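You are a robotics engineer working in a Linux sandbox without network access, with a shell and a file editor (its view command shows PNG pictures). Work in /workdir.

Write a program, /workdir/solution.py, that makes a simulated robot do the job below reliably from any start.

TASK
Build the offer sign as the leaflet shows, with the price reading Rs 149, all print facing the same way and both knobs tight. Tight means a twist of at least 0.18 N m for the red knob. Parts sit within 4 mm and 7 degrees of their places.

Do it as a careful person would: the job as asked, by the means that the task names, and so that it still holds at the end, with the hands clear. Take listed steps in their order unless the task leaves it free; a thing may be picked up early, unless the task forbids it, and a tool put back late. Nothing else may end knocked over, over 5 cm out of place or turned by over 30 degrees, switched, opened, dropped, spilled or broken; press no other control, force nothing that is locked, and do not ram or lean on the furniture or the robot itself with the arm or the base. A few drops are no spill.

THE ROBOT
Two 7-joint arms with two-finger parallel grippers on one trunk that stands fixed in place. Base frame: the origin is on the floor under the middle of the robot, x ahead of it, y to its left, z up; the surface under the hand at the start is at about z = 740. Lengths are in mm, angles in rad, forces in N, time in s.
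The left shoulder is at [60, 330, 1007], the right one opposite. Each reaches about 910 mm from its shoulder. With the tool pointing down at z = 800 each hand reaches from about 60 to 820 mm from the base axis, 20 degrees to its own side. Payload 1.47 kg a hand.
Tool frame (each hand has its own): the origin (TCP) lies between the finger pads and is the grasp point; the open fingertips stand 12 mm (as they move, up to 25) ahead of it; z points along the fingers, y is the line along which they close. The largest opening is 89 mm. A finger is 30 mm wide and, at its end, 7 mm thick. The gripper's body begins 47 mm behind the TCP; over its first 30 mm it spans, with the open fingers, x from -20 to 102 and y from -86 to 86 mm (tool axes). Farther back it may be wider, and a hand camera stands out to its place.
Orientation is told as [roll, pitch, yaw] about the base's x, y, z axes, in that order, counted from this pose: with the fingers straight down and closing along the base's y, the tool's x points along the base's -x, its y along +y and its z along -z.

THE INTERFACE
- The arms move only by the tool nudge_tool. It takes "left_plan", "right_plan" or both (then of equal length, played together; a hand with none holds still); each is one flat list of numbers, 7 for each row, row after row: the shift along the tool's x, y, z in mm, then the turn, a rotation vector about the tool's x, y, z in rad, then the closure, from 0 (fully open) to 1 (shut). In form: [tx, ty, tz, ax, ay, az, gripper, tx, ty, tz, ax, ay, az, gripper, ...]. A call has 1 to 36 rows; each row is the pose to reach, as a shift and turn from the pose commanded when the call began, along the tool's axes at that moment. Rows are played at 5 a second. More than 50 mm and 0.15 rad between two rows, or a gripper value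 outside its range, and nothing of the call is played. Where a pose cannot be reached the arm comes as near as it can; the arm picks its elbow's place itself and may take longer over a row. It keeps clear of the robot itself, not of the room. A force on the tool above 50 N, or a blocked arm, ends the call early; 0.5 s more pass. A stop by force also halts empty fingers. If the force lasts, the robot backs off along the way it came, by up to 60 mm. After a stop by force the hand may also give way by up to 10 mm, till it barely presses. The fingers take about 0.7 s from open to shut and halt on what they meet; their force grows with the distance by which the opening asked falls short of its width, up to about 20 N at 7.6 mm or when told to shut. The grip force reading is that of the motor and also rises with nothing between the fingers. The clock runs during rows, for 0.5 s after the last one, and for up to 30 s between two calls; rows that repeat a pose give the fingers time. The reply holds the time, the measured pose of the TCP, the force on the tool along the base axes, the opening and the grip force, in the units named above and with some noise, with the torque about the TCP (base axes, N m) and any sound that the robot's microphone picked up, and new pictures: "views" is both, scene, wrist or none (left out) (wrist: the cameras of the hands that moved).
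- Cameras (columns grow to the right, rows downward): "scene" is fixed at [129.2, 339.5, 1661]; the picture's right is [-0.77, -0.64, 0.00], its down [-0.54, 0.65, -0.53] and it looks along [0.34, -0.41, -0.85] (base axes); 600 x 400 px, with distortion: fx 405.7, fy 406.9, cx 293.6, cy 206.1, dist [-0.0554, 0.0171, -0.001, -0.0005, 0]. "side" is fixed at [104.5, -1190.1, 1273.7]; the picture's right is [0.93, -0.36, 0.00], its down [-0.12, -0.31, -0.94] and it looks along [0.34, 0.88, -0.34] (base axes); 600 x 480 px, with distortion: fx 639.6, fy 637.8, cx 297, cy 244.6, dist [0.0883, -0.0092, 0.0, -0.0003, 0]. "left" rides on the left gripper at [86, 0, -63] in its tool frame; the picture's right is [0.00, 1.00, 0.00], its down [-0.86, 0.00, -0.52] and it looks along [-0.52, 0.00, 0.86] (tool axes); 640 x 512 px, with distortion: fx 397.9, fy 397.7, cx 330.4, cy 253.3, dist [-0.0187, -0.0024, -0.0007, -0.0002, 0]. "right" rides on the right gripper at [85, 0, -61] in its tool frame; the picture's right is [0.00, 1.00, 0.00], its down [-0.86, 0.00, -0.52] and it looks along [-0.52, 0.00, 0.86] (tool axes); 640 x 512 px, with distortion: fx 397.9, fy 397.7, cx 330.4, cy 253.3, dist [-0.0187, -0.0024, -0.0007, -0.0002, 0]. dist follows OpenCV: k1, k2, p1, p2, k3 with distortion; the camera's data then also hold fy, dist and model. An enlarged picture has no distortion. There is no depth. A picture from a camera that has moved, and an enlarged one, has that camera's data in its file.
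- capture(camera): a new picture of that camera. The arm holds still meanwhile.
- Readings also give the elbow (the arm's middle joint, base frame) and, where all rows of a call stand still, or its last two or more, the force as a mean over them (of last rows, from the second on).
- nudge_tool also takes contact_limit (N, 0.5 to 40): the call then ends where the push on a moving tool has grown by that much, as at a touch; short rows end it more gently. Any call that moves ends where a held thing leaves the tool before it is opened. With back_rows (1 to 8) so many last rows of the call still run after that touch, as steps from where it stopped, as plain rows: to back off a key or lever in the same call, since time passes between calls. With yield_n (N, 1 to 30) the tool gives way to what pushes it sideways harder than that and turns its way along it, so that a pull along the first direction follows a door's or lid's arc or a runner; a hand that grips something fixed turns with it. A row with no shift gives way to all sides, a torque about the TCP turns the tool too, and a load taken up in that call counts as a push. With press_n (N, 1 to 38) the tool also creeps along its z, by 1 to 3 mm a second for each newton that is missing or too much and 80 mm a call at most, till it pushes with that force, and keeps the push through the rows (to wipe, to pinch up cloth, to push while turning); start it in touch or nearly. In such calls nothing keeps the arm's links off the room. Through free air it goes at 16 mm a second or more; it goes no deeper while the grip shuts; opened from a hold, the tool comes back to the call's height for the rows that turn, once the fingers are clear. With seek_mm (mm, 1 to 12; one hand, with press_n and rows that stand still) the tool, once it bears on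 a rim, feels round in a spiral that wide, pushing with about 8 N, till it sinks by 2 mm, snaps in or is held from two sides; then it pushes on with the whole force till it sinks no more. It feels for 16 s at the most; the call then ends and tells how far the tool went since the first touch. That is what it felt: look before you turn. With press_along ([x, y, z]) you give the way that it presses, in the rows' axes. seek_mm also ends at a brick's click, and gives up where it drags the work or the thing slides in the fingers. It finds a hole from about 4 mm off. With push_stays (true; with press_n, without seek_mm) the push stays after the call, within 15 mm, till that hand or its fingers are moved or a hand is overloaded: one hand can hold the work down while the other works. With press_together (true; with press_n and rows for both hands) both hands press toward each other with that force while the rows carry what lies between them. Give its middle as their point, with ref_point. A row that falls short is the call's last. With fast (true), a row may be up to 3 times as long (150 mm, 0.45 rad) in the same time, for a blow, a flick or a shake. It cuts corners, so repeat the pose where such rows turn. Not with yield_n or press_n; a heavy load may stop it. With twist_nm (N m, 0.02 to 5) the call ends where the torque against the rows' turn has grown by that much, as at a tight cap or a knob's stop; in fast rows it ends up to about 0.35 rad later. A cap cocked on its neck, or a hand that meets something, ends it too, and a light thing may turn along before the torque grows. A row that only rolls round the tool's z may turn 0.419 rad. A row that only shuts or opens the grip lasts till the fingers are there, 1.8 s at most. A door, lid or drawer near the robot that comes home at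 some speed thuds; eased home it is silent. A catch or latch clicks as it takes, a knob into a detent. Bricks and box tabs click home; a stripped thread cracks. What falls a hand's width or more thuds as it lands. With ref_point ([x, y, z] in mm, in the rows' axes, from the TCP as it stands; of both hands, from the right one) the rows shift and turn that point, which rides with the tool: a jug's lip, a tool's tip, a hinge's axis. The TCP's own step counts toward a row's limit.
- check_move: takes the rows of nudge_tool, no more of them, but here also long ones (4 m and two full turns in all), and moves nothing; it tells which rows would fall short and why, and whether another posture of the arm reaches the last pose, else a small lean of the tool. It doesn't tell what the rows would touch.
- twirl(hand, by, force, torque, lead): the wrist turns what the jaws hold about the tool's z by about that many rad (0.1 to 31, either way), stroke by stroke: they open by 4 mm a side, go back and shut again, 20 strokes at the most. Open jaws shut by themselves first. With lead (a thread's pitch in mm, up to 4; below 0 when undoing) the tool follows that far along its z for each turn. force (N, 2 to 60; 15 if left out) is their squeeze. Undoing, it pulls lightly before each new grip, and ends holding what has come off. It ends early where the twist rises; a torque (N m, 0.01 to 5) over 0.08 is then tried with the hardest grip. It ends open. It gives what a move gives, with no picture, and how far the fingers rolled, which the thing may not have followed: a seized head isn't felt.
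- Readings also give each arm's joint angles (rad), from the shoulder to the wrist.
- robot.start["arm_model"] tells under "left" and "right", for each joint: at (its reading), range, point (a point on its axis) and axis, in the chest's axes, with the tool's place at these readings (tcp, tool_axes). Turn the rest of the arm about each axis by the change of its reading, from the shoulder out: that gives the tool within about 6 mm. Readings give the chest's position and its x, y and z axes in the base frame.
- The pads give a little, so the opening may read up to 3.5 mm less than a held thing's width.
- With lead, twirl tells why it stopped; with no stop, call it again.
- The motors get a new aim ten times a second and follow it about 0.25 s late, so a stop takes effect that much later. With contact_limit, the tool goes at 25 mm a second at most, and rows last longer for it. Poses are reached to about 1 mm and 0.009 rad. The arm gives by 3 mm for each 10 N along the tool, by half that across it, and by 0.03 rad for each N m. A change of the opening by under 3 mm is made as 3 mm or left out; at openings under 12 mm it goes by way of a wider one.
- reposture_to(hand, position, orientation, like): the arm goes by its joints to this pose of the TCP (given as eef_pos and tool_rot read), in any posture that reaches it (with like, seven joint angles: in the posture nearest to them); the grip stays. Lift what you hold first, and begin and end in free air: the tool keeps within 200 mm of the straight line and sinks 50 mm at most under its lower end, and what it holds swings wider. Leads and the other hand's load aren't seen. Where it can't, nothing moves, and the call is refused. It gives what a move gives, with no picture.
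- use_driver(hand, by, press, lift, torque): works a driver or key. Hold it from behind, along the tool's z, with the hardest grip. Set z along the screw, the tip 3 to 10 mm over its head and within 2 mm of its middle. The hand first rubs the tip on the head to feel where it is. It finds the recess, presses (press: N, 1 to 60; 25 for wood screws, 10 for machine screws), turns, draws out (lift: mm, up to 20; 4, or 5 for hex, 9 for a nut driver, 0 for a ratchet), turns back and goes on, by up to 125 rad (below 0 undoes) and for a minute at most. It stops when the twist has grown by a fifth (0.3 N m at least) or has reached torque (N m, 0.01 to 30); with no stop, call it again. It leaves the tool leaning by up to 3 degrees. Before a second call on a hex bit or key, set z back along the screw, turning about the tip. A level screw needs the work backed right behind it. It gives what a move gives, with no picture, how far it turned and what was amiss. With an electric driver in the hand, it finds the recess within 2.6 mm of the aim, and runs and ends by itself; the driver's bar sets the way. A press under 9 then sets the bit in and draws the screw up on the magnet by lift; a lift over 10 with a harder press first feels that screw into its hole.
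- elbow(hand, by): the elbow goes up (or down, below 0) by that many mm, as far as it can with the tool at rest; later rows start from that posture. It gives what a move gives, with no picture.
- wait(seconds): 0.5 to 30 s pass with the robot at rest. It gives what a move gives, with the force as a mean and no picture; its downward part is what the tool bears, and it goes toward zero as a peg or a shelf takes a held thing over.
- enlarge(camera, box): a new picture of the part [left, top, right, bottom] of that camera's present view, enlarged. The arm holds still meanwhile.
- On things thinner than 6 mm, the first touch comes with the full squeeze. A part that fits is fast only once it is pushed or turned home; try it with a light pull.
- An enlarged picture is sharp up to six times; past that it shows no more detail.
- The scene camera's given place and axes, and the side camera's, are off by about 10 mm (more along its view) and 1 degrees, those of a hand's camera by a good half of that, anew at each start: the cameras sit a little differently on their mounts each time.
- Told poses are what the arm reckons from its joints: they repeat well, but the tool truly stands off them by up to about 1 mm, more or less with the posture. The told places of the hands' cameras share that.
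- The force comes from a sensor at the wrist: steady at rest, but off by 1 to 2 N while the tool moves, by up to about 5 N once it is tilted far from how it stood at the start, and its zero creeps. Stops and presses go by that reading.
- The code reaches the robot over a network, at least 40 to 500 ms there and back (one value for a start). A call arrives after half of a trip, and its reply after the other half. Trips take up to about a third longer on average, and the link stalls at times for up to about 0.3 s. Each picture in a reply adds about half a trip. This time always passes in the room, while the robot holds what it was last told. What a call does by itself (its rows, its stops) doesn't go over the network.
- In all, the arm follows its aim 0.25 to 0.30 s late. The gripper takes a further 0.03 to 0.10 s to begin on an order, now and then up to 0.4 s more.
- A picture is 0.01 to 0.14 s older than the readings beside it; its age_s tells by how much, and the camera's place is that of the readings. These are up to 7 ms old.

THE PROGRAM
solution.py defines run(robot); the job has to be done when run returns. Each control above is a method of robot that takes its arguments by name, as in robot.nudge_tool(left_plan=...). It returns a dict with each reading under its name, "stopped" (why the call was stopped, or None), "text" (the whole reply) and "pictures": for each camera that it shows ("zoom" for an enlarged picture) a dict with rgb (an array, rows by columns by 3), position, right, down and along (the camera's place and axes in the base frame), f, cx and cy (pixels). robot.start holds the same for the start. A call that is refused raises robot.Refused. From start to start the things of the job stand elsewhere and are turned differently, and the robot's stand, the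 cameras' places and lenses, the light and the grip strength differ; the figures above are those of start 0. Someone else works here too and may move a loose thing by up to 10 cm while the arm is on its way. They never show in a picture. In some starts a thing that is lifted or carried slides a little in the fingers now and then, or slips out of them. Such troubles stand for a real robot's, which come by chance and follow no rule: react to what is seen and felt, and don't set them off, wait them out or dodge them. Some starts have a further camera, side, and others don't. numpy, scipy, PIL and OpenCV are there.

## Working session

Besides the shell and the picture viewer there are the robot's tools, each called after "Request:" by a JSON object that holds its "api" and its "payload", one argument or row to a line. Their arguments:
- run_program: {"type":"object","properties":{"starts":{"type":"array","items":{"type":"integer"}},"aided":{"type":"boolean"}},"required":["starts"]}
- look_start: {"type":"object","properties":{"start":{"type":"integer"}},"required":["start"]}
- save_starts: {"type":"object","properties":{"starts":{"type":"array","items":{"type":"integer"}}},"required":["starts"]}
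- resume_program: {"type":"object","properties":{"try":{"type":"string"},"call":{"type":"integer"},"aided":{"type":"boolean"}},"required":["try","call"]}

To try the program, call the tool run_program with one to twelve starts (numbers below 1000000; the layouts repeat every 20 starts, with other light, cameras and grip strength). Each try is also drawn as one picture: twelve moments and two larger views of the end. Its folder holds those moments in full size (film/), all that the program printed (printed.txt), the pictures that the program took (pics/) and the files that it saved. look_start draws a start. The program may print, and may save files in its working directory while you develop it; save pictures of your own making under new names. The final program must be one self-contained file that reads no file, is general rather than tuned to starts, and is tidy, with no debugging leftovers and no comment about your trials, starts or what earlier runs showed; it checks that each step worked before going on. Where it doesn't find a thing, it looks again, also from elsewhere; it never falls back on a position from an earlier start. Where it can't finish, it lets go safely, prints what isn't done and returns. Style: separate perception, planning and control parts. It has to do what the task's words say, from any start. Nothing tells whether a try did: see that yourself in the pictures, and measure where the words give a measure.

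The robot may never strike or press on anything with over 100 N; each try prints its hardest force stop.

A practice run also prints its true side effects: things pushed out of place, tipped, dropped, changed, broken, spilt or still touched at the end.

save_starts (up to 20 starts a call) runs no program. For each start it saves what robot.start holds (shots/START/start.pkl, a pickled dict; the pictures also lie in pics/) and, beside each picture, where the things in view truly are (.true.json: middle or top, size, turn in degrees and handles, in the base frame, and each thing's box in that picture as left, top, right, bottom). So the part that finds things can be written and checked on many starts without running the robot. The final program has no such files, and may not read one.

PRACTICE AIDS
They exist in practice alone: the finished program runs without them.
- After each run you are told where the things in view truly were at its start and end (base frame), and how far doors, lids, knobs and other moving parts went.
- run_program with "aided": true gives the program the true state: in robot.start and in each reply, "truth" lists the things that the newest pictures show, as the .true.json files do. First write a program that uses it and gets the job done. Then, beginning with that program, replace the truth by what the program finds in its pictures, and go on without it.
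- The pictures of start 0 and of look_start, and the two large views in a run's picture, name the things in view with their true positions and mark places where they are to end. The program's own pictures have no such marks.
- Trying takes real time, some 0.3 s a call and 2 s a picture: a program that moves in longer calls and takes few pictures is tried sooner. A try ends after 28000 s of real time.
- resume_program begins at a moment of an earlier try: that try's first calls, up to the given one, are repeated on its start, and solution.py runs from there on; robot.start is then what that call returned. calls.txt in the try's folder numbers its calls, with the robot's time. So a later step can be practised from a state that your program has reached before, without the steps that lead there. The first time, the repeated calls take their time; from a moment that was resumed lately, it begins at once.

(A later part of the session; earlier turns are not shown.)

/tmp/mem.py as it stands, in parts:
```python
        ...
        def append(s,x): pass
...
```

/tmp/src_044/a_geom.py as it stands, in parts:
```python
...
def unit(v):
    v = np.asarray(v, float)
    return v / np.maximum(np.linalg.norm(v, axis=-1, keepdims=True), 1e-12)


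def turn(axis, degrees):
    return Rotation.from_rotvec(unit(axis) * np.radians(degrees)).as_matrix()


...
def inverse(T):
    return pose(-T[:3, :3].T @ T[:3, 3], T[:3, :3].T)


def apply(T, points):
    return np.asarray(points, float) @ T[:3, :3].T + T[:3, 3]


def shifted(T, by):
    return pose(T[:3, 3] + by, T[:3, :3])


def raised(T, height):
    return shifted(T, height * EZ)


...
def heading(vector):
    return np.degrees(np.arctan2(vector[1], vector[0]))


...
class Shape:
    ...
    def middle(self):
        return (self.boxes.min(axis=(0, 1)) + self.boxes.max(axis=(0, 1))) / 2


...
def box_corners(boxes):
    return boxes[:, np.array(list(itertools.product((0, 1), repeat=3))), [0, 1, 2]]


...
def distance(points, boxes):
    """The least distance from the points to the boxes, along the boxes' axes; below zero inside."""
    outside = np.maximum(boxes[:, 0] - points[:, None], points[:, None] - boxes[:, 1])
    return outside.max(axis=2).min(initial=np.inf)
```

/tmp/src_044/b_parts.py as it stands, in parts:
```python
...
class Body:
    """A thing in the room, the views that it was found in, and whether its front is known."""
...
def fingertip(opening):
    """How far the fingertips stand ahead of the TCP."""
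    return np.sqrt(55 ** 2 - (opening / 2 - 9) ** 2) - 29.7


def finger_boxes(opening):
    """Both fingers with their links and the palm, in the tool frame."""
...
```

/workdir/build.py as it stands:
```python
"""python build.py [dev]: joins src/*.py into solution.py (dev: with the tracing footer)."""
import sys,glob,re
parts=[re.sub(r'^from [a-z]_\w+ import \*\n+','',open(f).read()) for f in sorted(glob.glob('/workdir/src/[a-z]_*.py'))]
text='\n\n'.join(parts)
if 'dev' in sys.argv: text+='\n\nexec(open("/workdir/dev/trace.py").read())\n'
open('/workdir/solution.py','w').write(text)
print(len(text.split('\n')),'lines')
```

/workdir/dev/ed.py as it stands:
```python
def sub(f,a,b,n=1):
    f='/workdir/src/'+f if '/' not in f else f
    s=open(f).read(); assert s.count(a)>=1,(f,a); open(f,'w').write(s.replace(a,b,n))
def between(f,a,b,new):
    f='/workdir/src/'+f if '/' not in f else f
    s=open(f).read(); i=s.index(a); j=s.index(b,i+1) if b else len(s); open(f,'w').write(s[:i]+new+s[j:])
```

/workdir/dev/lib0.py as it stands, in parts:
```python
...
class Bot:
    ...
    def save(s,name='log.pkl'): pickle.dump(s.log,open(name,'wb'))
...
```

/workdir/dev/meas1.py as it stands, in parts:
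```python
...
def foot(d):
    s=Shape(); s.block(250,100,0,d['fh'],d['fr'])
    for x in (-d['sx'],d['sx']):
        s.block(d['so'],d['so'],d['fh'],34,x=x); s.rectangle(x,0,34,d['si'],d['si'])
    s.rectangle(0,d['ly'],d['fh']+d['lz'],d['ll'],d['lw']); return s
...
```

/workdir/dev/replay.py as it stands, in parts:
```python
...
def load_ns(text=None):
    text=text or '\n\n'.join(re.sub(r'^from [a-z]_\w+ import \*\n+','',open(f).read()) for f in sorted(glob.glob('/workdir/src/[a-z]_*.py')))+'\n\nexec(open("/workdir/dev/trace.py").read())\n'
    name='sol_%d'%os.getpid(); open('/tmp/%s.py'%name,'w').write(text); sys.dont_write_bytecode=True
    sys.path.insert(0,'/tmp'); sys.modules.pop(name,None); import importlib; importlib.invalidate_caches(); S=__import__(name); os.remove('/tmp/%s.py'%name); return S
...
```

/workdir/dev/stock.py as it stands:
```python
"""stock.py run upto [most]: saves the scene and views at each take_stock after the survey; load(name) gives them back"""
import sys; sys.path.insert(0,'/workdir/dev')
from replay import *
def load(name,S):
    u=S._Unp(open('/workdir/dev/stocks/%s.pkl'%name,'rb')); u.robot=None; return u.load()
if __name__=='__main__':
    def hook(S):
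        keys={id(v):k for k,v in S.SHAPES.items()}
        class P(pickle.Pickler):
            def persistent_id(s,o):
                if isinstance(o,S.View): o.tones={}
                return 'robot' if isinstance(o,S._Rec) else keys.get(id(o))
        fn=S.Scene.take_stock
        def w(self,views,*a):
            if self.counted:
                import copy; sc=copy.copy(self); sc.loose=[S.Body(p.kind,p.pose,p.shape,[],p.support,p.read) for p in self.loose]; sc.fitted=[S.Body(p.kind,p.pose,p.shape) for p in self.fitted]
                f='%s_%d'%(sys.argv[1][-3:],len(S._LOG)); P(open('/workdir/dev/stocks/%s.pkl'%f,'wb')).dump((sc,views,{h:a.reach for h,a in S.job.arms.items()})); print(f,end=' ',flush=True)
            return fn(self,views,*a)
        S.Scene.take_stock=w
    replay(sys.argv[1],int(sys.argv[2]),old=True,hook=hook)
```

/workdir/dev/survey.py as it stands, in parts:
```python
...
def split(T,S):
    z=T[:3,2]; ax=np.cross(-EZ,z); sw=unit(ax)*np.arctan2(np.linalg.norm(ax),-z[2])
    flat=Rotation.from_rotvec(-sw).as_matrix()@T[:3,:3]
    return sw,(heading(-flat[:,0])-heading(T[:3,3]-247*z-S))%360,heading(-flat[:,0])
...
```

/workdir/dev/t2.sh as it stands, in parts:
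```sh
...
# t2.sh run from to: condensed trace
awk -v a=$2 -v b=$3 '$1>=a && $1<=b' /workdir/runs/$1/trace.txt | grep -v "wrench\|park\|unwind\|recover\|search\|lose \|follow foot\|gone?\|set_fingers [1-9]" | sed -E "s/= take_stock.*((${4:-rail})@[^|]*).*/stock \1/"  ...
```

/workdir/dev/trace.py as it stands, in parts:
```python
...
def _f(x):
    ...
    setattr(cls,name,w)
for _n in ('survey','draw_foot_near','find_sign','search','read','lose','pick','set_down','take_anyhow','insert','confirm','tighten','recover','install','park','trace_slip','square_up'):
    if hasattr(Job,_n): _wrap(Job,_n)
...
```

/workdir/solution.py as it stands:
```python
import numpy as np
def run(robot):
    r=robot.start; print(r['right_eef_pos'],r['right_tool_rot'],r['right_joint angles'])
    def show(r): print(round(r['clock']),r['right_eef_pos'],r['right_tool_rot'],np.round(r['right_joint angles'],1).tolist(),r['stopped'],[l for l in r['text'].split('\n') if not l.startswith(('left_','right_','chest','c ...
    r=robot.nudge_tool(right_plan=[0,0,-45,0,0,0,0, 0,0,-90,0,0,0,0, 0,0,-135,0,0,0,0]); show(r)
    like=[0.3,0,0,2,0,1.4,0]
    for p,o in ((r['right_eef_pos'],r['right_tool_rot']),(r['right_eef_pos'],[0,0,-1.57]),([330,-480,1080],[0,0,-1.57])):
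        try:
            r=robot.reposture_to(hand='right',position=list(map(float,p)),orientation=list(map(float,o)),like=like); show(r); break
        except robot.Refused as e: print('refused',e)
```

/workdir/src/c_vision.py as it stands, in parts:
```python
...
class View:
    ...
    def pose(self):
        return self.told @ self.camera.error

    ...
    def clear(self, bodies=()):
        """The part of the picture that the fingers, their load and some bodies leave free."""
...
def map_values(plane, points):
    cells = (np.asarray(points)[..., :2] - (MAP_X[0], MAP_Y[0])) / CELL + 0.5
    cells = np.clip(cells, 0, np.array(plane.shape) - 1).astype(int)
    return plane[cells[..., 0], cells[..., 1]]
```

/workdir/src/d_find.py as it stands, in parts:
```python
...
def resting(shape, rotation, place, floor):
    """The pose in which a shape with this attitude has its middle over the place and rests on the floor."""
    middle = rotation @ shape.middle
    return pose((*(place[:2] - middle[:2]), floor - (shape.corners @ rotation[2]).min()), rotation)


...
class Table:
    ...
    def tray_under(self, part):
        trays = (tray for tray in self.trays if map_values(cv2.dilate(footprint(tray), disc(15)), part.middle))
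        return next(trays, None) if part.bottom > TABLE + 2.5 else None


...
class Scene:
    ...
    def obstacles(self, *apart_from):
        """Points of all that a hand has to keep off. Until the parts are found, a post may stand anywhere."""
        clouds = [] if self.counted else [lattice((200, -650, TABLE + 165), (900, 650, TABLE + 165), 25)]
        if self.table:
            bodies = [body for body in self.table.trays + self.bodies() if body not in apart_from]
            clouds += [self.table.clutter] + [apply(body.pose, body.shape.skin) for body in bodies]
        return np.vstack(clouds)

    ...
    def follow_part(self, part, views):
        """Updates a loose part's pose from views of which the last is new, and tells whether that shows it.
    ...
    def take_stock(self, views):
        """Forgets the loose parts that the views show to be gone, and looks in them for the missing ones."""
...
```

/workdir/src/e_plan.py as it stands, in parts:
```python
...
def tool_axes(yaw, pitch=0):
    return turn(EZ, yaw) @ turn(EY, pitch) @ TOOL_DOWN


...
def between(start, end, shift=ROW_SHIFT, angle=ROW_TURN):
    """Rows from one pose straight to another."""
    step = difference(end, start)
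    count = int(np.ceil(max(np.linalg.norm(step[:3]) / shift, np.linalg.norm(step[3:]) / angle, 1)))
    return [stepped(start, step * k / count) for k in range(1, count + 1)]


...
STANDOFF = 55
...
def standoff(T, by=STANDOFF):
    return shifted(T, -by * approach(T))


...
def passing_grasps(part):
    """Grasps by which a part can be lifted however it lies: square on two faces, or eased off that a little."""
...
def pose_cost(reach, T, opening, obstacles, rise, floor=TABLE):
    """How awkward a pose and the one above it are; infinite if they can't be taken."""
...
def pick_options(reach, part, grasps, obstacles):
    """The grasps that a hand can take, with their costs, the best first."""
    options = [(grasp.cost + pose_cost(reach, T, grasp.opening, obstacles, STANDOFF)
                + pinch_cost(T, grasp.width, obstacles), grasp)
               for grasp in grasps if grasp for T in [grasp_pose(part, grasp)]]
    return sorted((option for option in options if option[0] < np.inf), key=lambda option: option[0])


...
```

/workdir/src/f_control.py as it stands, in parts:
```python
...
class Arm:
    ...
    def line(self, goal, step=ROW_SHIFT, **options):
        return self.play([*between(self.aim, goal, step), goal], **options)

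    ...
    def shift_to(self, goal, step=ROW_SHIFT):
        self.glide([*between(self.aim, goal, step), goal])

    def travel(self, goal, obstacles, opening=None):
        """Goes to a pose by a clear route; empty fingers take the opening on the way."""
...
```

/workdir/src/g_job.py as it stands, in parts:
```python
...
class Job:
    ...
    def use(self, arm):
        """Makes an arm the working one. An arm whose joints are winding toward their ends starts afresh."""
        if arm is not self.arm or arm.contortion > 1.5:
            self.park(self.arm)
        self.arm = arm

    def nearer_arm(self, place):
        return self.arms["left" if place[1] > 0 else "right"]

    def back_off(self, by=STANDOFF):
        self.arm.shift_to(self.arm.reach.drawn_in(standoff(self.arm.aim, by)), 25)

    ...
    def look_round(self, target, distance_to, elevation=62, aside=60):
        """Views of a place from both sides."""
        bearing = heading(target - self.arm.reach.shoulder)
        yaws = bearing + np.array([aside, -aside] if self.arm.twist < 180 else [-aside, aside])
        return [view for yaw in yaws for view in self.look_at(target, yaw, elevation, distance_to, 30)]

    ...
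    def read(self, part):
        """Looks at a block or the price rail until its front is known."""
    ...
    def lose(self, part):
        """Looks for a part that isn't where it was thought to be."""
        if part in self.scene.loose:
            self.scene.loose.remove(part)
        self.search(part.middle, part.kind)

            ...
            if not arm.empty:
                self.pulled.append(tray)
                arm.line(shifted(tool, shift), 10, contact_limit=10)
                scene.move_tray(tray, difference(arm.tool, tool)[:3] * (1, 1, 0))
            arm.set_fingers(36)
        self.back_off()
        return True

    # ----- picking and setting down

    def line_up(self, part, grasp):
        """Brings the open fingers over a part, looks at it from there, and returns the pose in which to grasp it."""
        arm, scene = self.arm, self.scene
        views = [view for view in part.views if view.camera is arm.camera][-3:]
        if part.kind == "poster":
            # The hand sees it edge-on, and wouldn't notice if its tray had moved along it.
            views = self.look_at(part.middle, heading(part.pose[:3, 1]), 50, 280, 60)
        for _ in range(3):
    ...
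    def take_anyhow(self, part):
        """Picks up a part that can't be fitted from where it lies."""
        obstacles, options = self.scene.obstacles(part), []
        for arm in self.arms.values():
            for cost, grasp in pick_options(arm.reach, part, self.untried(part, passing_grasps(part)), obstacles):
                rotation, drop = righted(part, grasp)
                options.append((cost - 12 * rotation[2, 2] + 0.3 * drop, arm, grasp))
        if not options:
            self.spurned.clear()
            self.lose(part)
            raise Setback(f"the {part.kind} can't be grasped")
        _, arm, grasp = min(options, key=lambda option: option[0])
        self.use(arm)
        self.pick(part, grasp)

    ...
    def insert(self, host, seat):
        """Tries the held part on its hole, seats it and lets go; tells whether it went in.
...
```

```bash
cd /workdir; cat dev/snap.py; sed -n 80,140p dev/trace.py | cut -c1-260; cat dev/drops.py | cut -c1-220; tail -5 runs/047_start182/printed.txt; sed -n 1,209p src/a_geom.py | grep -n "^def \|^class \|    def " 
```

```text
"""snap.py run call[,call..]: saves the job's state at the top-level action that begins after that many calls"""
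import sys; sys.path.insert(0,'/workdir/dev')
from replay import *
calls=[int(a) for a in sys.argv[2].split(',')]; os.makedirs('/workdir/dev/snaps',exist_ok=True); done=set()
def hook(S):
    keys={id(v):k for k,v in S.SHAPES.items()}
    class P(pickle.Pickler):
        def persistent_id(s,o):
            if isinstance(o,S.View): o.tones={}
            return 'robot' if isinstance(o,S._Rec) else keys.get(id(o))
    for name in ('install','tighten_last','draw_foot_near'):
        def w(self,*a,fn=getattr(S.Job,name),name=name):
            n=len(S._LOG)
            if n in calls and n not in done:
                done.add(n); self.arm.readings['pictures']={}; f='/workdir/dev/snaps/%.1f.pkl'%S._ST['clock']
                P(open(f,'wb')).dump((name,{k:v for k,v in self.__dict__.items() if not callable(v)})); print(sys.argv[1],n,name,f)
            return fn(self,*a)
        setattr(S.Job,name,w)
replay(sys.argv[1],max(calls),old=True,hook=hook)
        def c(**k):
            r=getattr(s._r,n)(**k); q={a:b for a,b in r.items() if a!='pictures'}
            q['pictures']={a:{**p,'rgb':cv2.imencode('.png',p['rgb'],[16,1])[1] if not _os.environ.get('REPLAY') else None} for a,p in (r.get('pictures') or {}).items()}
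            _ST['pics']+=len(q['pictures']); _LOG.append(n); _keep((n,k,q)); _ST['clock']=r.get('clock',_ST['clock'])
            std=('clock','left_','right_','chest','text','pictures','truth','left joints','right joints')
            ex=[l for l in r['text'].split('\n') if l.strip() and not l.startswith(std)]
            if n!='capture' and (ex or r.get('stopped')): _t('>>',n,{a:b for a,b in k.items() if 'plan' not in a},' / '.join(ex)[:260])
            return r
        return c
class _Unp(_pk.Unpickler):
    def find_class(s,m,n): return globals()[n] if m.startswith('sol_') else super().find_class(m,n)
    def persistent_load(s,k): return s.robot if k=='robot' else SHAPES[k]
_init=Job.__init__
def _job_init(self,robot):
    globals()['job']=self
    if not robot.start['clock']: return _init(self,robot)
    u=_Unp(open('/workdir/dev/snaps/'+min(_os.listdir('/workdir/dev/snaps'),key=lambda f:abs(float(f[:-4])-robot.start['clock'])),'rb')); u.robot=robot
    where,state=u.load(); self.__dict__.update(state); _ST['clock']=robot.start['clock']
    self.survey=lambda:None; self.pulled=getattr(self,'pulled',[])
    if where!='draw_foot_near': self.draw_foot_near=lambda:None
    if _os.path.exists('/workdir/dev/patch.py'): exec(open('/workdir/dev/patch.py').read(),globals(),{'self':self,'where':where})
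    install,tighten_last,done=self.install,self.tighten_last,len(self.scene.fitted); n=[0]
    def skip(f,late):
        def g(*a):
            if not late and n[0]<done: n[0]+=1; return True
            if late and n[0]<=done and len(self.scene.fitted)==done and not (where=='tighten_last' and n[0]==done): return True
            stop=_os.path.exists('/workdir/dev/stop.txt') and int(open('/workdir/dev/stop.txt').read())
            if not late and stop and len(self.scene.fitted)>=done+stop: raise KeyboardInterrupt
            return f(*a)
        return g
    self.install,self.tighten_last=skip(install,False),skip(tighten_last,True)
Job.__init__=_job_init
_run=run
def run(robot):
    t0=_tm.process_time()
    try: _run(_Rec(robot))
    except KeyboardInterrupt: print('stopped as asked')
    except Exception:
        _t(_tb.format_exc()); print(_tb.format_exc()[-200:])
    finally:
        print('sim %.0fs cpu %.0fs calls %d'%(_ST['clock'],_tm.process_time()-t0,len(_LOG)))
        if not _os.environ.get('REPLAY'):
            open('trace.txt','w').write('\n'.join(_TR)+'\n'); open('sol.py','w').write(open('/workdir/solution.py').read()); _pk.dump((dict(robot.start),_kept()),open('rec.pkl','wb'))
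if _os.path.exists('/workdir/dev/kinds.txt'):
    _KINDS=open('/workdir/dev/kinds.txt').read().strip().split(','); exec(open('/workdir/dev/drops.py').read())
if _os.path.exists('/workdir/dev/inject.txt'):
    _KINDS=open('/workdir/dev/inject.txt').read().strip().split(','); exec(open('/workdir/dev/inject.py').read())
# practice harness: lets go of parts over the bare table and checks that they can be fetched again
_SEAT={'top rail':(0,0,SHOULDER),'price rail':(0,0,COLLAR_TOP),'post':(SPAN,0,PLATE_TOP),'knob':(SPAN,0,163),'poster':(0,0,157),**{k:(x,0,72) for k,x in POCKETS.items()}}
def _build(self):
    rnd=np.random.default_rng(int(abs(self.arm.readings['right_eef_pos'][0]*1000+self.arm.readings['pictures']['left']['rgb'].sum()))%2**31)
    self.persist(self.survey); self.persist(self.draw_foot_near); out=[]; scene=self.scene
    for kind in _KINDS:
        goal=scene.foot.pose@pose(_SEAT[kind]); n=[0]
        def get():
            n[0]+=1
            if self.arm.load and self.arm.empty:
                p=self.arm.load; self.arm.let_go(); self.lose(p)
            if not self.arm.load: self.fetch(kind,goal)
            part=self.arm.load
            if not part: return False
            cost,yaw=plan_seating(self.arm.reach,part,self.arm.grasp,goal,scene.obstacles())
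            if part.kind==kind and cost<np.inf and self.arm.firm: return True
            self.set_down(goal); return False
        def drop():
            arm=self.arm; part=arm.load; room=scene.room(); ob=scene.obstacles()
            for i in range(3000):
                xy=np.array([rnd.uniform(430,700),part.middle[1]+rnd.uniform(-300,300)])
                T=resting(part.shape,turn(EZ,rnd.uniform(0,360))@turn(EX,rnd.uniform(-50,50)*('rail' in kind)),xy,TABLE+rnd.uniform(70,150))
                G=T@inverse(arm.grip)
                if xy[1]*arm.side>-60 and map_values(room,apply(T,part.shape.core)).min()>45-i/100 and points_down(G) and pose_cost(arm.reach,G,60,ob,20)<2: break
            arm.travel(G,ob); _t('DROP',_f(part)); arm.let_go(60); arm.call('wait',seconds=1.5); self.lose(part)
        try:
            self.persist(get); self.persist(lambda:drop() if self.arm.load else None); n[0]=0; t0=_ST['clock']
            first=[_f(p) for p in scene.loose if family(p.kind)==family(kind)][-1:]
            self.persist(get); out.append('%s ok %d tries %ds %s'%(kind,n[0],_ST['clock']-t0,first)); _t('GOT',out[-1])
            if kind!=_KINDS[min(len(out),len(_KINDS)-1)] or len(out)==len(_KINDS): self.persist(lambda:self.set_down(goal) if self.arm.load else None)
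        except Unfinished as e:
            out.append('%s FAIL %s'%(kind,e)); _t(out[-1]); self.withdraw()
    return '\n'.join(out)
Job.build=_build
Stopped, as the top rail can't be grasped. Not done: fit the top rail, fit the knob, tighten the knob, fit the knob, tighten the knob, fit the poster, check the sign.
28:def unit(v):
33:def turn(axis, degrees):
37:def pose(position=(0, 0, 0), rotation=np.eye(3)):
43:def inverse(T):
47:def apply(T, points):
51:def shifted(T, by):
55:def raised(T, height):
59:def stepped(T, step):
64:def difference(T, reference):
70:def twisted(T, twist):
77:def spread(frame, shifts, turns):
83:def gap(A, B):
89:def heading(vector):
93:def lean(T):
98:def wrap(degrees):
102:class Shape:
108:    def __init__(self, tone, symmetry=1):
114:    def edge(self, a, b, normal, other=None, radius=0.0):
122:    def solid(self, low, high):
125:    def box(self, low, high, radius=0.0):
136:    def block(self, length, width, bottom, top, radius=0.0, x=0.0):
139:    def outline(self, corners, normal):
143:    def rectangle(self, x, y, z, length, width, up=1):
147:    def circle(self, x, z, radius, up=1):
151:    def prism(self, sides, radius, bottom, top):
160:    def rod(self, radius, bottom, top):
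166:    def corners(self):
170:    def core(self):
176:    def skin(self):
182:    def middle(self):
186:def lattice(low, high, spacing):
192:def box_corners(boxes):
196:def hidden(points, eye, boxes, shrink):
206:def distance(points, boxes):
```

```bash
cd /workdir; ls runs/047_start182/film | head -20; python - <<'EOF'
from PIL import Image
im=Image.open('/workdir/runs/047_start182/film.png'); print(im.size)
w,h=im.size; im.crop((0,int(h*0.55),w,h)).resize((1200,int(1200*h*0.45/w))).save('/tmp/m.png')
EOF
```

```text
00_0s.png
01_43s.png
02_65s.png
03_133s.png
04_170s.png
05_240s.png
06_303s.png
07_415s.png
08_516s.png
09_719s.png
10_845s.png
11_964s.png
(1280, 1000)
```

View /tmp/m.png

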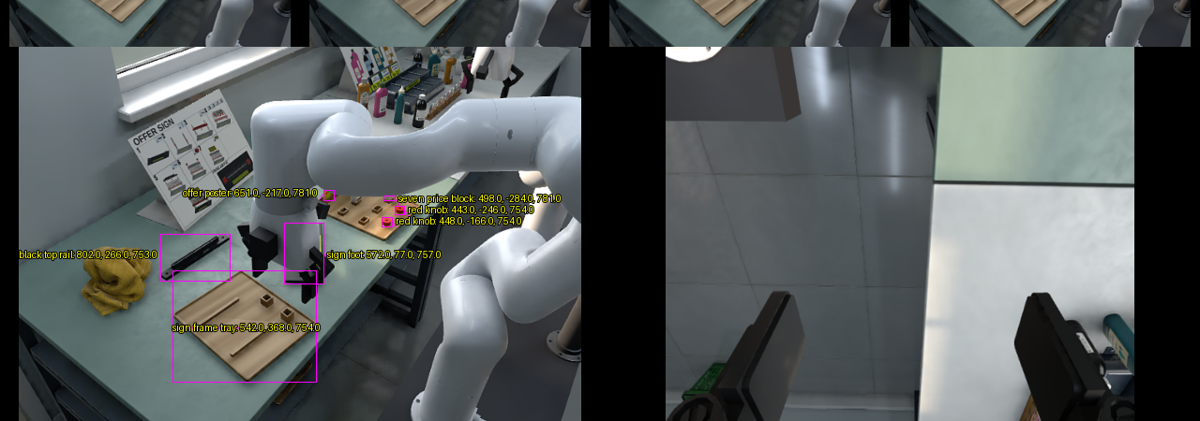

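```bash
cd /workdir; cat > /tmp/e5.py <<'EOF'
import sys; sys.path.insert(0,'/workdir/dev')
from ed import *
s=open('/workdir/src/e_plan.py').read()
s+='''

def plan_slide(reach, part, table, obstacles):
    """Where shut fingers can bear on a part that can't be grasped, and a shift that frees it or brings it near."""
    grasps, ways = list(passing_grasps(part)), []
    for way in range(0, 360, 20):
        shift = 60 * turn(EZ, way) @ EX
        path = [shifted(part.pose, share * shift + 3 * EZ) for share in (0.2, 0.4, 0.6, 0.8, 1)]
        if (all(distance(apply(inverse(T), obstacles), part.shape.boxes) > 0 for T in path)
                and map_values(table.open, apply(path[-1], part.shape.core)).all()):
            options = pick_options(reach, Body(part.kind, path[-1], part.shape), grasps, obstacles)
            ways.append((options[0][0] if options else np.linalg.norm(part.middle + shift - reach.shoulder), way))
    corners = apply(part.pose, part.shape.corners)
    crest = corners[corners[:, 2] > part.top - 3].mean(axis=0)
    for (_, way), pitch, side in itertools.product(sorted(ways)[:3], (0, 20, 40), (1, -1)):
        axes, shift = tool_axes(way + 90 - 90 * side, side * pitch), 60 * turn(EZ, way) @ EX
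        tool = pose(crest, axes) @ pose((side * min(pitch, 15), 0, -fingertip(0)))
        if all(pose_cost(reach, T, 0, obstacles, STANDOFF) < 4 for T in (tool, shifted(tool, shift))):
            return tool, shift
    return None
'''
open('/workdir/src/e_plan.py','w').write(s)
sub('g_job.py','''    # ----- picking and setting down
''','''    def slide_out(self, part):
        """Slides a part that has come to lie too far off, or hemmed in, toward where it can be grasped."""
        self.use(self.nearer_arm(part.middle))
        arm, scene, views = self.arm, self.scene, self.look_round(part.middle, 320)
        if views and scene.follow_part(part, views) and part.support > 0.6 and not scene.table.tray_under(part):
            plan = plan_slide(arm.reach, part, scene.table, scene.obstacles(part))
            if plan:
                tool, shift = plan
                arm.travel(standoff(tool), scene.obstacles(), 0)
                if arm.line(raised(tool, -6), contact_limit=3):
                    arm.shift_to(raised(arm.aim, -1.5))
                    arm.line(shifted(arm.aim, shift), 10, contact_limit=12)
                self.back_off()

    # ----- picking and setting down
''')
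sub('g_job.py','''            self.spurned.clear()
            self.lose(part)
''','''            self.spurned.clear()
            self.slide_out(part)
            self.lose(part)
''')
sub('/workdir/dev/trace.py',"'trace_slip','square_up')","'trace_slip','square_up','slide_out','check_price')")
EOF
python /tmp/e5.py; cat > /tmp/d2.py <<'EOF'
import sys,time; sys.path.insert(0,'/workdir/dev')
from stock import *
S=load_ns(); sc,views,reach=load('242_387',S); sc.take_stock(views)
p=[b for b in sc.loose if b.kind=='top rail'][0]; print(S._f(sc.foot),sc.table.tray_under(p))
def go():
  for h,r in reach.items():
    t=time.time(); pl=S.plan_slide(r,p,sc.table,sc.obstacles(p)); print(h,'%.1fs'%(time.time()-t),pl and (S._f(pl[0]),np.round(pl[0][:3,2],2),np.round(pl[0][:3,0],2),np.round(pl[1])), pl and round(S.apply(pl[0],S.box_corners(S.finger_boxes(0)).reshape(-1,3))[:,2].min()-p.top,1))
go()
p.pose=S.pose((802,266,740),S.turn(S.EZ,100)); print([len(S.pick_options(r,p,S.passing_grasps(p),sc.obstacles(p))) for r in reach.values()]); go()
EOF
OMP_NUM_THREADS=1 python /tmp/d2.py; grep -n "install\|take_anyhow" runs/051_start242/trace.txt | tail -16 | cut -c1-120; grep -h "changed by as much" runs/051_start242/trace.txt | head -1
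```

```text
foot@[543.8, 48.2, 757.0] y-55 l0 None
left 2.9s ('[512.25, 19.23, 809.63]', array([ 0.32,  0.12, -0.94]), array([0.88, 0.32, 0.34]), array([-56., -21.,   0.])) -0.7
right 3.1s ('[512.25, 19.23, 809.63]', array([ 0.32,  0.12, -0.94]), array([0.88, 0.32, 0.34]), array([-56., -21.,   0.])) -0.7
[33, 0]
left 2.9s ('[807.7, 266.0, 794.21]', array([ 0.34, -0.  , -0.94]), array([ 0.94, -0.  ,  0.34]), array([-60.,   0.,   0.])) -0.3
right 1.5s None None
291:  869 #476 p92 install top rail foot [0,0,147]
295:  889 #485 p94  take_anyhow top rail@[506.8, 24.8, 768.0] y124 l114
304:  924 #498 p96 install top rail foot [0,0,147]
305:  924 #498 p96  take_anyhow top rail@[511.3, 24.7, 762.2] y124 l115
312:  944 #508 p98 install top rail foot [0,0,147]
332: 1054 #558 p110  take_anyhow top rail@[511.5, 24.5, 762.3] y124 l114
339: 1075 #568 p112 install top rail foot [0,0,147]
357: 1182 #616 p124  take_anyhow top rail@[511.6, 25.1, 762.9] y124 l115
364: 1208 #626 p126 install top rail foot [0,0,147]
365: 1208 #626 p126  take_anyhow top rail@[511.6, 24.9, 762.3] y124 l115
372: 1227 #636 p128 install top rail foot [0,0,147]
376: 1248 #645 p130  take_anyhow top rail@[510.0, 20.8, 768.5] y124 l114
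384: 1276 #657 p132 install top rail foot [0,0,147]
389: 1299 #667 p134  take_anyhow top rail@[510.6, 25.9, 759.7] y123 l119
398: 1332 #680 p136 install top rail foot [0,0,147]
399: 1332 #680 p136  take_anyhow top rail@[511.8, 24.9, 762.9] y124 l115
  329 #175 p35   >> nudge_tool {'contact_limit': 6} stopped in row 2 (left hand): the force on the tool changed by as much as was asked; the commanded pose now lies on the row's line, as far along as the tool got
```

```bash
cd /workdir; OMP_NUM_THREADS=1 timeout 570 python dev/snap.py 051_start242 498 2>&1 | tail -2; mv dev/inject.txt dev/inject.off; echo 1 > dev/stop.txt; ls dev/patch.py; python build.py dev
```

```text
916s take_anyhow !! the top rail can't be grasped
051_start242 498 install /workdir/dev/snaps/923.5.pkl
2484 lines
ls: cannot access 'dev/patch.py': No such file or directory
```

Request:
{"api": "resume_program", "payload": {
  "try": "runs/051_start242",
  "call": 498
}}

```text
start 242: the program ran to its end; ended at 1499 s after 246 calls; force stops 0; side effects: none; picture: runs/053_start242/film.png
truly, at the start (base frame, mm): sign foot middle [587.0, 49.0, 757.0], turned -87.0 degrees; sign post middle [500.0, 297.0, 824.0], turned -93.0 degrees; sign post middle [570.0, 294.0, 824.0], turned -93.0 degrees; red price rail middle [462.0, 291.0, 759.0], turned -94.0 degrees; rupee price block middle [502.0, -212.0, 781.0], turned -93.0 degrees; one price block middle [581.0, -141.0, 781.0], turned -93.0 degrees; four price block middle [596.0, -313.0, 779.0], turned 177.0 degrees; nine price block middle [506.0, -137.0, 781.0], turned -93.0 degrees; black top rail middle [689.0, 245.0, 764.0], turned -88.0 degrees; offer poster middle [651.0, -217.0, 781.0], turned -93.0 degrees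; red knob middle [448.0, -166.0, 754.0], turned 87.0 degrees; red knob middle [443.0, -246.0, 754.0], turned 87.0 degrees; seven price block middle [498.0, -284.0, 781.0], turned -93.0 degrees; five price block middle [577.0, -213.0, 781.0], turned -93.0 degrees; price block tray middle [542.0, -211.0, 752.0], turned -93.0 degrees; sign frame tray middle [574.0, 369.0, 754.0], turned -93.0 degrees
truly, at the end (base frame, mm): sign foot middle [544.0, 48.0, 757.0], turned -56.0 degrees; sign post middle [600.0, -35.0, 830.0], turned -56.0 degrees; sign post middle [487.0, 130.0, 830.0], turned -146.0 degrees; red price rail middle [543.0, 48.0, 815.0], turned -56.0 degrees; rupee price block middle [510.0, 98.0, 846.0], turned -54.0 degrees; one price block middle [534.0, 63.0, 846.0], turned -55.0 degrees; four price block middle [555.0, 32.0, 846.0], turned -56.0 degrees; nine price block middle [578.0, -3.0, 846.0], turned -56.0 degrees; black top rail middle [543.0, 48.0, 900.0], turned -56.0 degrees; offer poster middle [651.0, -217.0, 781.0], turned -93.0 degrees; red knob middle [448.0, -166.0, 754.0], turned 87.0 degrees; red knob middle [443.0, -246.0, 754.0], turned 87.0 degrees; five price block middle [577.0, -213.0, 781.0], turned -93.0 degrees; seven price block middle [498.0, -284.0, 781.0], turned -93.0 degrees; price block tray middle [542.0, -211.0, 752.0], turned -93.0 degrees; sign frame tray middle [574.0, 369.0, 754.0], turned -93.0 degrees
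1013s take_anyhow !! the top rail can't be grasped
1215s take_anyhow !! the top rail can't be grasped
1333s take_anyhow !! the top rail can't be grasped
1433s pick !! the fingers didn't close on the top rail
stopped as asked
sim 1499s cpu 117s calls 246
```

```bash
cd /workdir; grep -v "wrench\|park\|unwind\|recover\|follow foot\|gone?\|is_lacking\|set_fingers [1-9]" runs/053_start242/trace.txt | sed -E "s/= take_stock.*((top rail)@[^|]*).*/stock \1/;s/= take_stock.*/stock -/" | sed -E 's/ +/ /g' | cut -c1-150 | head -90
```

```text
 924 #0 p0 install top rail foot [0,0,147]
 924 #0 p0 check_price
 936 #7 p2 take_anyhow top rail@[511.3, 24.7, 762.2] y124 l115
 936 #7 p2 slide_out top rail@[511.3, 24.7, 762.2] y124 l115
 950 #14 p4 follow top rail s0.87 c1.00 [0.91 0.86] [228 117] d [0.4 0.4 0.1] [-0.6 -0.1 -0.2]
 960 #16 p4 >> nudge_tool {'contact_limit': 3} stopped in row 3 (left hand): the force on the tool changed by as much as was asked; the commanded pose
 966 #19 p4 lose top rail@[511.3, 25.1, 762.5] y124 l115
 966 #19 p4 search [511.31, 25.12, 762.51] top rail
 980 #26 p6 stock -
 991 #32 p8 stock -
 1013 #39 p10 stock -
 1013 #39 p10 !! Setback the top rail can't be grasped
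 1030 #42 p10 install top rail foot [0,0,147]
 1030 #42 p10 check_price
 1042 #49 p12 search [544.45, -231.68, 757.0] top rail 2
 1065 #59 p14 stock -
 1078 #65 p16 stock -
 1078 #65 p16 search [544.45, 328.32, 757.0] top rail 2
 1101 #73 p18 stock -
 1114 #79 p20 stock -
 1114 #79 p20 search [544.45, 48.32, 757.0] top rail 2
 1132 #86 p22 stock -
 1143 #92 p24 stock top rail@[536.3, -4.4, 762.1] y125 l115 s0.68
 1143 #92 p24 take_anyhow top rail@[536.3, -4.4, 762.1] y125 l115
 1143 #92 p24 slide_out top rail@[536.3, -4.4, 762.1] y125 l115
 1166 #100 p26 follow top rail s0.79 c1.00 [0.83 0.79] [232 236] d [ 0. 0.1 -0.1] [-0. -0. -0.1]
 1180 #103 p26 >> nudge_tool {'contact_limit': 3} stopped in row 3 (right hand): the force on the tool changed by as much as was asked; the commanded 
 1185 #106 p26 lose top rail@[510.7, 29.2, 763.0] y124 l115
 1185 #106 p26 search [510.66, 29.19, 763.04] top rail
 1204 #115 p28 stock -
 1215 #121 p30 stock top rail@[540.2, -7.8, 762.8] y124 l118 s0.61
 1215 #121 p30 !! Setback the top rail can't be grasped
 1225 #124 p30 install top rail foot [0,0,147]
 1225 #124 p30 check_price
 1239 #131 p32 take_anyhow top rail@[540.2, -7.8, 762.8] y124 l118
 1239 #131 p32 slide_out top rail@[540.2, -7.8, 762.8] y124 l118
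 1265 #141 p34 follow top rail s0.68 c1.00 [0.7 0.68] [232 235] d [-0. 0.5 -0.5] [-1.4 -0.2 -0.3]
 1265 #141 p34 follow top rail s0.63 c1.00 [0.66] [235] d [0.1 0.1 0.1] [-0. 0.1 -0.1]
 1280 #145 p34 lose top rail@[521.1, 16.8, 763.7] y124 l116
 1280 #145 p34 search [521.14, 16.77, 763.74] top rail
 1301 #154 p36 stock -
 1312 #160 p38 stock -
 1333 #167 p40 stock -
 1333 #167 p40 !! Setback the top rail can't be grasped
 1349 #170 p40 install top rail foot [0,0,147]
 1349 #170 p40 check_price
 1362 #177 p42 search [543.78, -232.31, 757.0] top rail 2
 1381 #185 p44 stock top rail@[524.7, 5.2, 764.9] y123 l124 s0.61
 1381 #185 p44 take_anyhow top rail@[524.7, 5.2, 764.9] y123 l124
 1391 #187 p44 pick top rail@[524.7, 5.2, 764.9] y123 l124 G([-3, 10, -14] a[0.1, -0.3, 0.9] w26)
 1404 #194 p46 follow top rail s0.55 c1.00 [0.12 0.6 ] [ 17 257] d [ 0.1 0.9 -1.3] [1.8 0.2 0.7]
 1404 #194 p46 follow top rail s0.55 c1.00 [0.57] [257] d [-2. -1.5 -0.1] [ 0.1 -0. -0.8]
 1412 #198 p46 = set_fingers 0 -> 0.0 21.8N
 1415 #200 p46 lose top rail@[524.1, 5.1, 766.4] y123 l126
 1415 #200 p46 search [524.14, 5.07, 766.35] top rail
 1433 #208 p48 stock top rail@[471.9, 0.7, 753.2] y126 l0 s0.85
 1433 #208 p48 !! Setback the fingers didn't close on the top rail
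 1443 #211 p48 install top rail foot [0,0,147]
 1443 #211 p48 check_price
 1456 #218 p50 pick top rail@[471.9, 0.7, 753.2] y126 l0 G([30, 0, 37] a[0.0, 0.0, -1.0] w10)
 1465 #222 p51 follow top rail s0.88 c1.00 [0.92 0.8 0.96] [323 268 297] d [-0.1 -0.1 0.2] [0.3 0.1 0. ]
 1473 #226 p51 = set_fingers 0 -> 10.0 27.8N
 1479 #231 p52 follow top rail s0.80 held n334 d [ 0. -0. 0.1] [-0.2 -0. 0. ]
 1479 #231 p52 insert foot@[544.3, 47.7, 757.0] y-55 l0 [0.0, 0.0, 147.0]
 1484 #234 p53 follow top rail s0.68 held n342 d [-0. -0. 0.] [ 0.1 -0.1 -0. ]
 1492 #240 p53 confirm top rail@[544.0, 48.1, 900.0] y-55 l0
 1499 #246 p55 follow top rail s0.84 c1.00 [0.95 0.79] [293 438] d [-0.6 -0.1 0.5] [-0.2 -0.1 -0.3]
```

```bash
cd /workdir; cat > /tmp/r.py <<'EOF'
import sys,pickle,numpy as np
start,log=pickle.load(open('/workdir/runs/%s/rec.pkl'%sys.argv[1],'rb'))
for rng in sys.argv[2:]:
  a,b=map(int,rng.split('-'))
  for i in range(a,b+1):
    n,k,q=log[i-1]; h='left' if 'left_plan' in k or k.get('hand')=='left' or k.get('camera')=='left' else 'right' if 'right_plan' in k or k.get('camera')=='right' else h
    print(i,n,h,len(k.get(h+'_plan',[]))//7,q[h+'_eef_pos'],q[h+'_tool_rot'],'F',q[h+'_wrist_force'],'w',q[h+'_gripper_width'],(q['stopped'] or '')[:40])
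EOF
python /tmp/r.py 053_start242 15-19 101-106 142-145
```

```text
15 nudge_tool left 12 [511.3, 22.9, 863.1] [0.0, 0.349, -2.794] F [-0.1, 1.1, -0.3] w 0.0 
16 nudge_tool left 3 [511.5, 24.1, 807.5] [-0.002, 0.347, -2.794] F [-0.3, 1.0, 0.3] w 0.0 stopped in row 3 (left hand): the force 
17 nudge_tool left 2 [511.6, 23.8, 807.4] [0.0, 0.349, -2.793] F [0.0, 0.8, 1.9] w 0.0 
18 nudge_tool left 7 [455.3, 3.7, 806.4] [0.0, 0.347, -2.794] F [-0.1, 0.8, -0.4] w 0.0 
19 nudge_tool left 4 [455.7, 3.5, 861.0] [0.0, 0.347, -2.792] F [-0.5, 0.9, -0.2] w 0.0 
101 nudge_tool right 18 [510.5, 27.6, 939.0] [-0.002, 0.346, -2.793] F [-0.2, -0.2, -0.9] w 0.0 
102 nudge_tool right 3 [510.1, 27.9, 863.0] [-0.002, 0.347, -2.793] F [-0.4, 0.0, -1.1] w 0.0 
103 nudge_tool right 3 [510.8, 27.9, 806.5] [-0.002, 0.347, -2.793] F [-0.8, 0.2, -0.8] w 0.0 stopped in row 3 (right hand): the force
104 nudge_tool right 2 [511.0, 28.0, 806.5] [-0.002, 0.347, -2.793] F [-0.5, 0.0, 1.2] w 0.0 
105 nudge_tool right 7 [454.8, 7.2, 805.6] [-0.002, 0.347, -2.793] F [-0.1, -0.4, -0.7] w 0.0 
106 nudge_tool right 4 [454.2, 7.0, 860.0] [-0.002, 0.347, -2.793] F [-0.5, -0.4, -0.9] w 0.0 
142 nudge_tool right 18 [516.9, -1.2, 881.9] [-0.199, 0.565, -2.819] F [0.0, 0.1, -1.0] w 0.0 
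143 nudge_tool right 4 [512.1, 10.3, 865.1] [-0.005, 0.698, -2.443] F [0.2, 0.1, -0.9] w 0.0 
144 nudge_tool right 3 [512.7, 10.7, 804.9] [-0.005, 0.7, -2.444] F [-0.5, 0.0, 1.2] w 0.0 
145 nudge_tool right 4 [512.8, 10.6, 859.7] [-0.005, 0.698, -2.444] F [-0.1, 0.1, -0.9] w 0.0 
```

```bash
cd /workdir; cat > /tmp/e6.py <<'EOF'
import sys; sys.path.insert(0,'/workdir/dev')
from ed import *
between('e_plan.py','''    corners = apply(part.pose, part.shape.corners)
    crest''',None,'''    skin = apply(part.pose, part.shape.skin)
    for (_, way), depth, pitch, side in itertools.product(sorted(ways)[:3], (11, 7), (0, 20, 40), (1, -1)):
        axes, ahead = tool_axes(way + 90 - 90 * side, side * pitch), turn(EZ, way) @ EX
        tool = pose((*part.middle[:2], part.top - depth), axes) @ pose((16 * side, 0, -fingertip(0)))
        while min(distance(apply(inverse(raised(tool, by)), skin), finger_boxes(0)) for by in (0, depth / 2)) < 2.5:
            tool = shifted(tool, -ahead)
        if all(pose_cost(reach, T, 0, obstacles, STANDOFF) < 5 for T in (tool, shifted(tool, 65 * ahead))):
            return tool, 65 * ahead
    return None
''')
sub('e_plan.py','''"""Where shut fingers can bear on a part that can't be grasped, and a shift that frees it or brings it near."""''',
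'''"""Where shut fingers can get behind a part that can't be grasped, and the shift that frees it; or None."""''')
sub('g_job.py','''                if arm.line(raised(tool, -6), contact_limit=3):
                    arm.shift_to(raised(arm.aim, -1.5))
                    arm.line(shifted(arm.aim, shift), 10, contact_limit=12)
''','''                if not arm.line(tool, contact_limit=3) or gap(arm.tool, tool)[0] < 8:
                    arm.line(shifted(arm.aim, shift), 10, contact_limit=10)
''')
EOF
python /tmp/e6.py; cat >> /tmp/d2.py <<'EOF'
for kind,rot,pl in (('post',S.turn(S.EY,93),(0,-30)),('1',S.turn(S.EX,90),(0,-20)),('knob',np.eye(3),(0,0)),('knob',np.eye(3),(74,-8)),('top rail',np.eye(3),(0,-30)),('top rail',S.turn(S.EX,90),(0,30))):
    b=S.Body(kind,sc.foot.pose@S.resting(S.SHAPES[kind],rot,np.array(pl,float),12)); ob=sc.obstacles(p); r=reach['left']
    pl=S.plan_slide(r,b,sc.table,ob); print(kind,len(S.pick_options(r,b,S.passing_grasps(b),ob)),pl and (S._f(S.inverse(sc.foot.pose)@pl[0]),np.round(pl[0][:3,2],2),np.round(pl[1]@sc.foot.pose[:3,:3])))
EOF
OMP_NUM_THREADS=1 python /tmp/d2.py
```

```text
foot@[543.8, 48.2, 757.0] y-55 l0 None
left 3.4s None None
right 4.0s None None
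[33, 0]
left 3.4s ('[822.64, 266.0, 783.55]', array([ 0.34, -0.  , -0.94]), array([ 0.94, -0.  ,  0.34]), array([-65.,   0.,   0.])) -11.0
right 2.1s None None
post 0 None
1 4 None
knob 0 None
knob 0 None
top rail 0 None
top rail 0 None
```

```bash
cd /workdir; cat > /tmp/e6.py <<'EOF'
import sys; sys.path.insert(0,'/workdir/dev')
from ed import *
between('e_plan.py','''def plan_slide(''',None,'''def slides(reach, part, table, obstacles):
    """Shifts over the table that bring a part to where it can be grasped, the best first."""
    grasps, options = list(passing_grasps(part)), []
    for way, length in itertools.product(heading(part.pose[:3, 0]) + np.arange(0, 360, 30), (60, 120)):
        shift = length * turn(EZ, way) @ EX
        path = [shifted(part.pose, share * shift + 3 * EZ) for share in np.linspace(0, 1, 9)[1:]]
        if (all(distance(apply(inverse(T), obstacles), part.shape.boxes) > 0 for T in path)
                and map_values(table.open, apply(path[-1], part.shape.core)).all()):
            best = pick_options(reach, Body(part.kind, path[-1], part.shape), grasps, obstacles)[:1]
            options += [(cost + length / 20, shift) for cost, _ in best]
    return [shift for _, shift in sorted(options, key=lambda option: option[0])]


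def plan_slide(reach, part, table, obstacles):
    """Where shut fingers can get behind a part that can't be grasped, and where they push it to; or None."""
    skin, height = apply(part.pose, part.shape.skin), max(part.top - 14, part.bottom + 4)
    for shift in slides(reach, part, table, obstacles):
        for pitch, yaw in itertools.product((0, 20, -20, 40, -40), heading(shift) + np.arange(0, 360, 90)):
            tool = pose((*part.middle[:2], height), tool_axes(yaw, pitch))
            tool = tool @ pose((np.clip(pitch, -16, 16), 0, -fingertip(0)))
            while min(distance(apply(inverse(raised(tool, by)), skin), finger_boxes(0)) for by in (0, 7)) < 3:
                tool = shifted(tool, -2 * unit(shift))
            if all(pose_cost(reach, shifted(tool, share * shift), 0, obstacles, STANDOFF) < 5 for share in (0, 0.5, 1)):
                return tool, shift
    return None
''')
sub('e_plan.py','''and where they push it to; or None."""''','''and the shift that frees it; or None."""''')
EOF
python /tmp/e6.py; OMP_NUM_THREADS=1 python /tmp/d2.py
```

```text
foot@[543.8, 48.2, 757.0] y-55 l0 None
left 6.3s ('[582.17, -88.82, 796.92]', array([ 0.53,  0.36, -0.77]), array([0.63, 0.43, 0.64]), array([-67.,  99.,   0.])) -14.0
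right 7.0s ('[435.07, 127.99, 796.92]', array([ 0.53,  0.36, -0.77]), array([0.63, 0.43, 0.64]), array([ 67., -99.,   0.])) -14.0
[33, 0]
left 3.9s ('[824.29, 269.93, 780.55]', array([ 0.34,  0.06, -0.94]), array([0.93, 0.16, 0.34]), array([-59., -10.,   0.])) -14.0
right 1.6s None None
post 0 None
1 4 None
knob 0 None
knob 0 None
top rail 0 None
top rail 0 None
```

```bash
cd /workdir; cat > /tmp/d3.py <<'EOF'
import sys,time; sys.path.insert(0,'/workdir/dev')
from stock import *
S=load_ns(); sc,views,reach=load('242_387',S); ob=sc.obstacles(); r=reach['left']
for kind,rot,pl in (('top rail',np.eye(3),(0,-30)),('top rail',np.eye(3),(0,-40)),('top rail',S.turn(S.EX,90),(0,30)),('top rail',S.turn(S.EX,90),(0,40)),('top rail',S.turn(S.EZ,20),(0,-65)),('1',S.turn(S.EX,90),(0,0))):
    b=S.Body(kind,sc.foot.pose@S.resting(S.SHAPES[kind],rot,np.array(pl,float),12))
    sl=S.slides(r,b,sc.table,ob); p=S.plan_slide(r,b,sc.table,ob); print(kind,pl,len(S.pick_options(r,b,S.passing_grasps(b),ob)),[np.round(s@sc.foot.pose[:3,:3])[:2].tolist() for s in sl[:5]],p and S._f(S.inverse(sc.foot.pose)@p[0]))
sc.fitted=sc.fitted[:1]; ob=sc.obstacles()
for kind,rot,pl in (('post',S.turn(S.EY,93),(0,-30)),('post',S.turn(S.EY,93),(0,0)),('post',np.eye(3),(-75,0)),('post',np.eye(3),(-100,25))):
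    b=S.Body(kind,sc.foot.pose@S.resting(S.SHAPES[kind],rot,np.array(pl,float),12))
    print(kind,pl,[len(S.pick_options(r,b,S.passing_grasps(b),ob)) for r in reach.values()])
EOF
OMP_NUM_THREADS=1 python /tmp/d3.py
```

```text
top rail (0, -30) 0 [[-0.0, -60.0], [-30.0, -52.0], [30.0, -52.0], [-52.0, -30.0], [52.0, -30.0]] None
top rail (0, -40) 0 [[-30.0, -52.0], [-0.0, -60.0], [30.0, -52.0], [-52.0, -30.0], [52.0, -30.0]] [124.0, -43.53, 53.1]
top rail (0, 30) 0 [[0.0, 60.0], [-30.0, 52.0], [30.0, 52.0], [-60.0, 104.0], [0.0, 120.0]] None
top rail (0, 40) 0 [[30.0, 52.0], [0.0, 60.0], [-30.0, 52.0], [-60.0, 104.0], [-104.0, 60.0]] None
top rail (0, -65) 16 [[46.0, -39.0], [59.0, -10.0], [-59.0, 10.0], [92.0, -77.0], [118.0, -21.0]] [-17.21, -50.56, 53.1]
1 (0, 0) 0 [[-30.0, 52.0], [-30.0, -52.0], [-0.0, -60.0], [30.0, -52.0], [0.0, 60.0]] None
post (0, -30) [4, 12]
post (0, 0) [4, 8]
post (-75, 0) [6, 8]
post (-100, 25) [8, 2]
```

```bash
cd /workdir; sed -i 's/np.arange(0, 360, 30), (60, 120)):/np.arange(0, 360, 30), (60, 115, 160)):/' src/e_plan.py; OMP_NUM_THREADS=1 python /tmp/d3.py | head -6 | cut -c1-170; python build.py dev
```

```text
top rail (0, -30) 0 [[-0.0, -60.0], [-30.0, -52.0], [30.0, -52.0], [-52.0, -30.0], [52.0, -30.0]] None
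top rail (0, -40) 0 [[-30.0, -52.0], [-0.0, -60.0], [30.0, -52.0], [-52.0, -30.0], [52.0, -30.0]] [124.0, -43.53, 53.1]
top rail (0, 30) 0 [[0.0, 60.0], [-30.0, 52.0], [30.0, 52.0], [-57.0, 100.0], [0.0, 115.0]] None
top rail (0, 40) 0 [[30.0, 52.0], [0.0, 60.0], [-30.0, 52.0], [-57.0, 100.0], [-100.0, 58.0]] None
top rail (0, -65) 16 [[46.0, -39.0], [59.0, -10.0], [-59.0, 10.0], [88.0, -74.0], [113.0, -20.0]] [-17.21, -50.56, 53.1]
1 (0, 0) 0 [[-30.0, 52.0], [-30.0, -52.0], [-0.0, -60.0], [30.0, -52.0], [0.0, 60.0]] None
2490 lines
```

Request:
{"api": "resume_program", "payload": {
  "try": "runs/051_start242",
  "call": 498
}}

```text
start 242: the program ran to its end; ended at 1064 s after 69 calls; force stops 0; side effects: none; picture: runs/054_start242/film.png
truly, at the start (base frame, mm): sign foot middle [587.0, 49.0, 757.0], turned -87.0 degrees; sign post middle [500.0, 297.0, 824.0], turned -93.0 degrees; sign post middle [570.0, 294.0, 824.0], turned -93.0 degrees; red price rail middle [462.0, 291.0, 759.0], turned -94.0 degrees; rupee price block middle [502.0, -212.0, 781.0], turned -93.0 degrees; one price block middle [581.0, -141.0, 781.0], turned -93.0 degrees; four price block middle [596.0, -313.0, 779.0], turned 177.0 degrees; nine price block middle [506.0, -137.0, 781.0], turned -93.0 degrees; black top rail middle [689.0, 245.0, 764.0], turned -88.0 degrees; offer poster middle [651.0, -217.0, 781.0], turned -93.0 degrees; red knob middle [448.0, -166.0, 754.0], turned 87.0 degrees; red knob middle [443.0, -246.0, 754.0], turned 87.0 degrees; seven price block middle [498.0, -284.0, 781.0], turned -93.0 degrees; five price block middle [577.0, -213.0, 781.0], turned -93.0 degrees; price block tray middle [542.0, -211.0, 752.0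], turned -93.0 degrees; sign frame tray middle [574.0, 369.0, 754.0], turned -93.0 degrees
truly, at the end (base frame, mm): sign foot middle [544.0, 48.0, 757.0], turned -56.0 degrees; sign post middle [600.0, -35.0, 830.0], turned -56.0 degrees; sign post middle [487.0, 131.0, 830.0], turned -146.0 degrees; red price rail middle [543.0, 48.0, 815.0], turned -56.0 degrees; rupee price block middle [510.0, 97.0, 846.0], turned -54.0 degrees; one price block middle [533.0, 63.0, 846.0], turned -55.0 degrees; four price block middle [555.0, 32.0, 846.0], turned -53.0 degrees; nine price block middle [579.0, -4.0, 846.0], turned -56.0 degrees; black top rail middle [544.0, 48.0, 900.0], turned -56.0 degrees; offer poster middle [651.0, -217.0, 781.0], turned -93.0 degrees; red knob middle [448.0, -166.0, 754.0], turned 87.0 degrees; red knob middle [443.0, -246.0, 754.0], turned 87.0 degrees; five price block middle [577.0, -213.0, 781.0], turned -93.0 degrees; price block tray middle [542.0, -211.0, 752.0], turned -93.0 degrees; sign frame tray middle [574.0, 369.0, 754.0], turned -93.0 degrees
988s take_anyhow !! the top rail can't be grasped
stopped as asked
sim 1064s cpu 19s calls 69
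```

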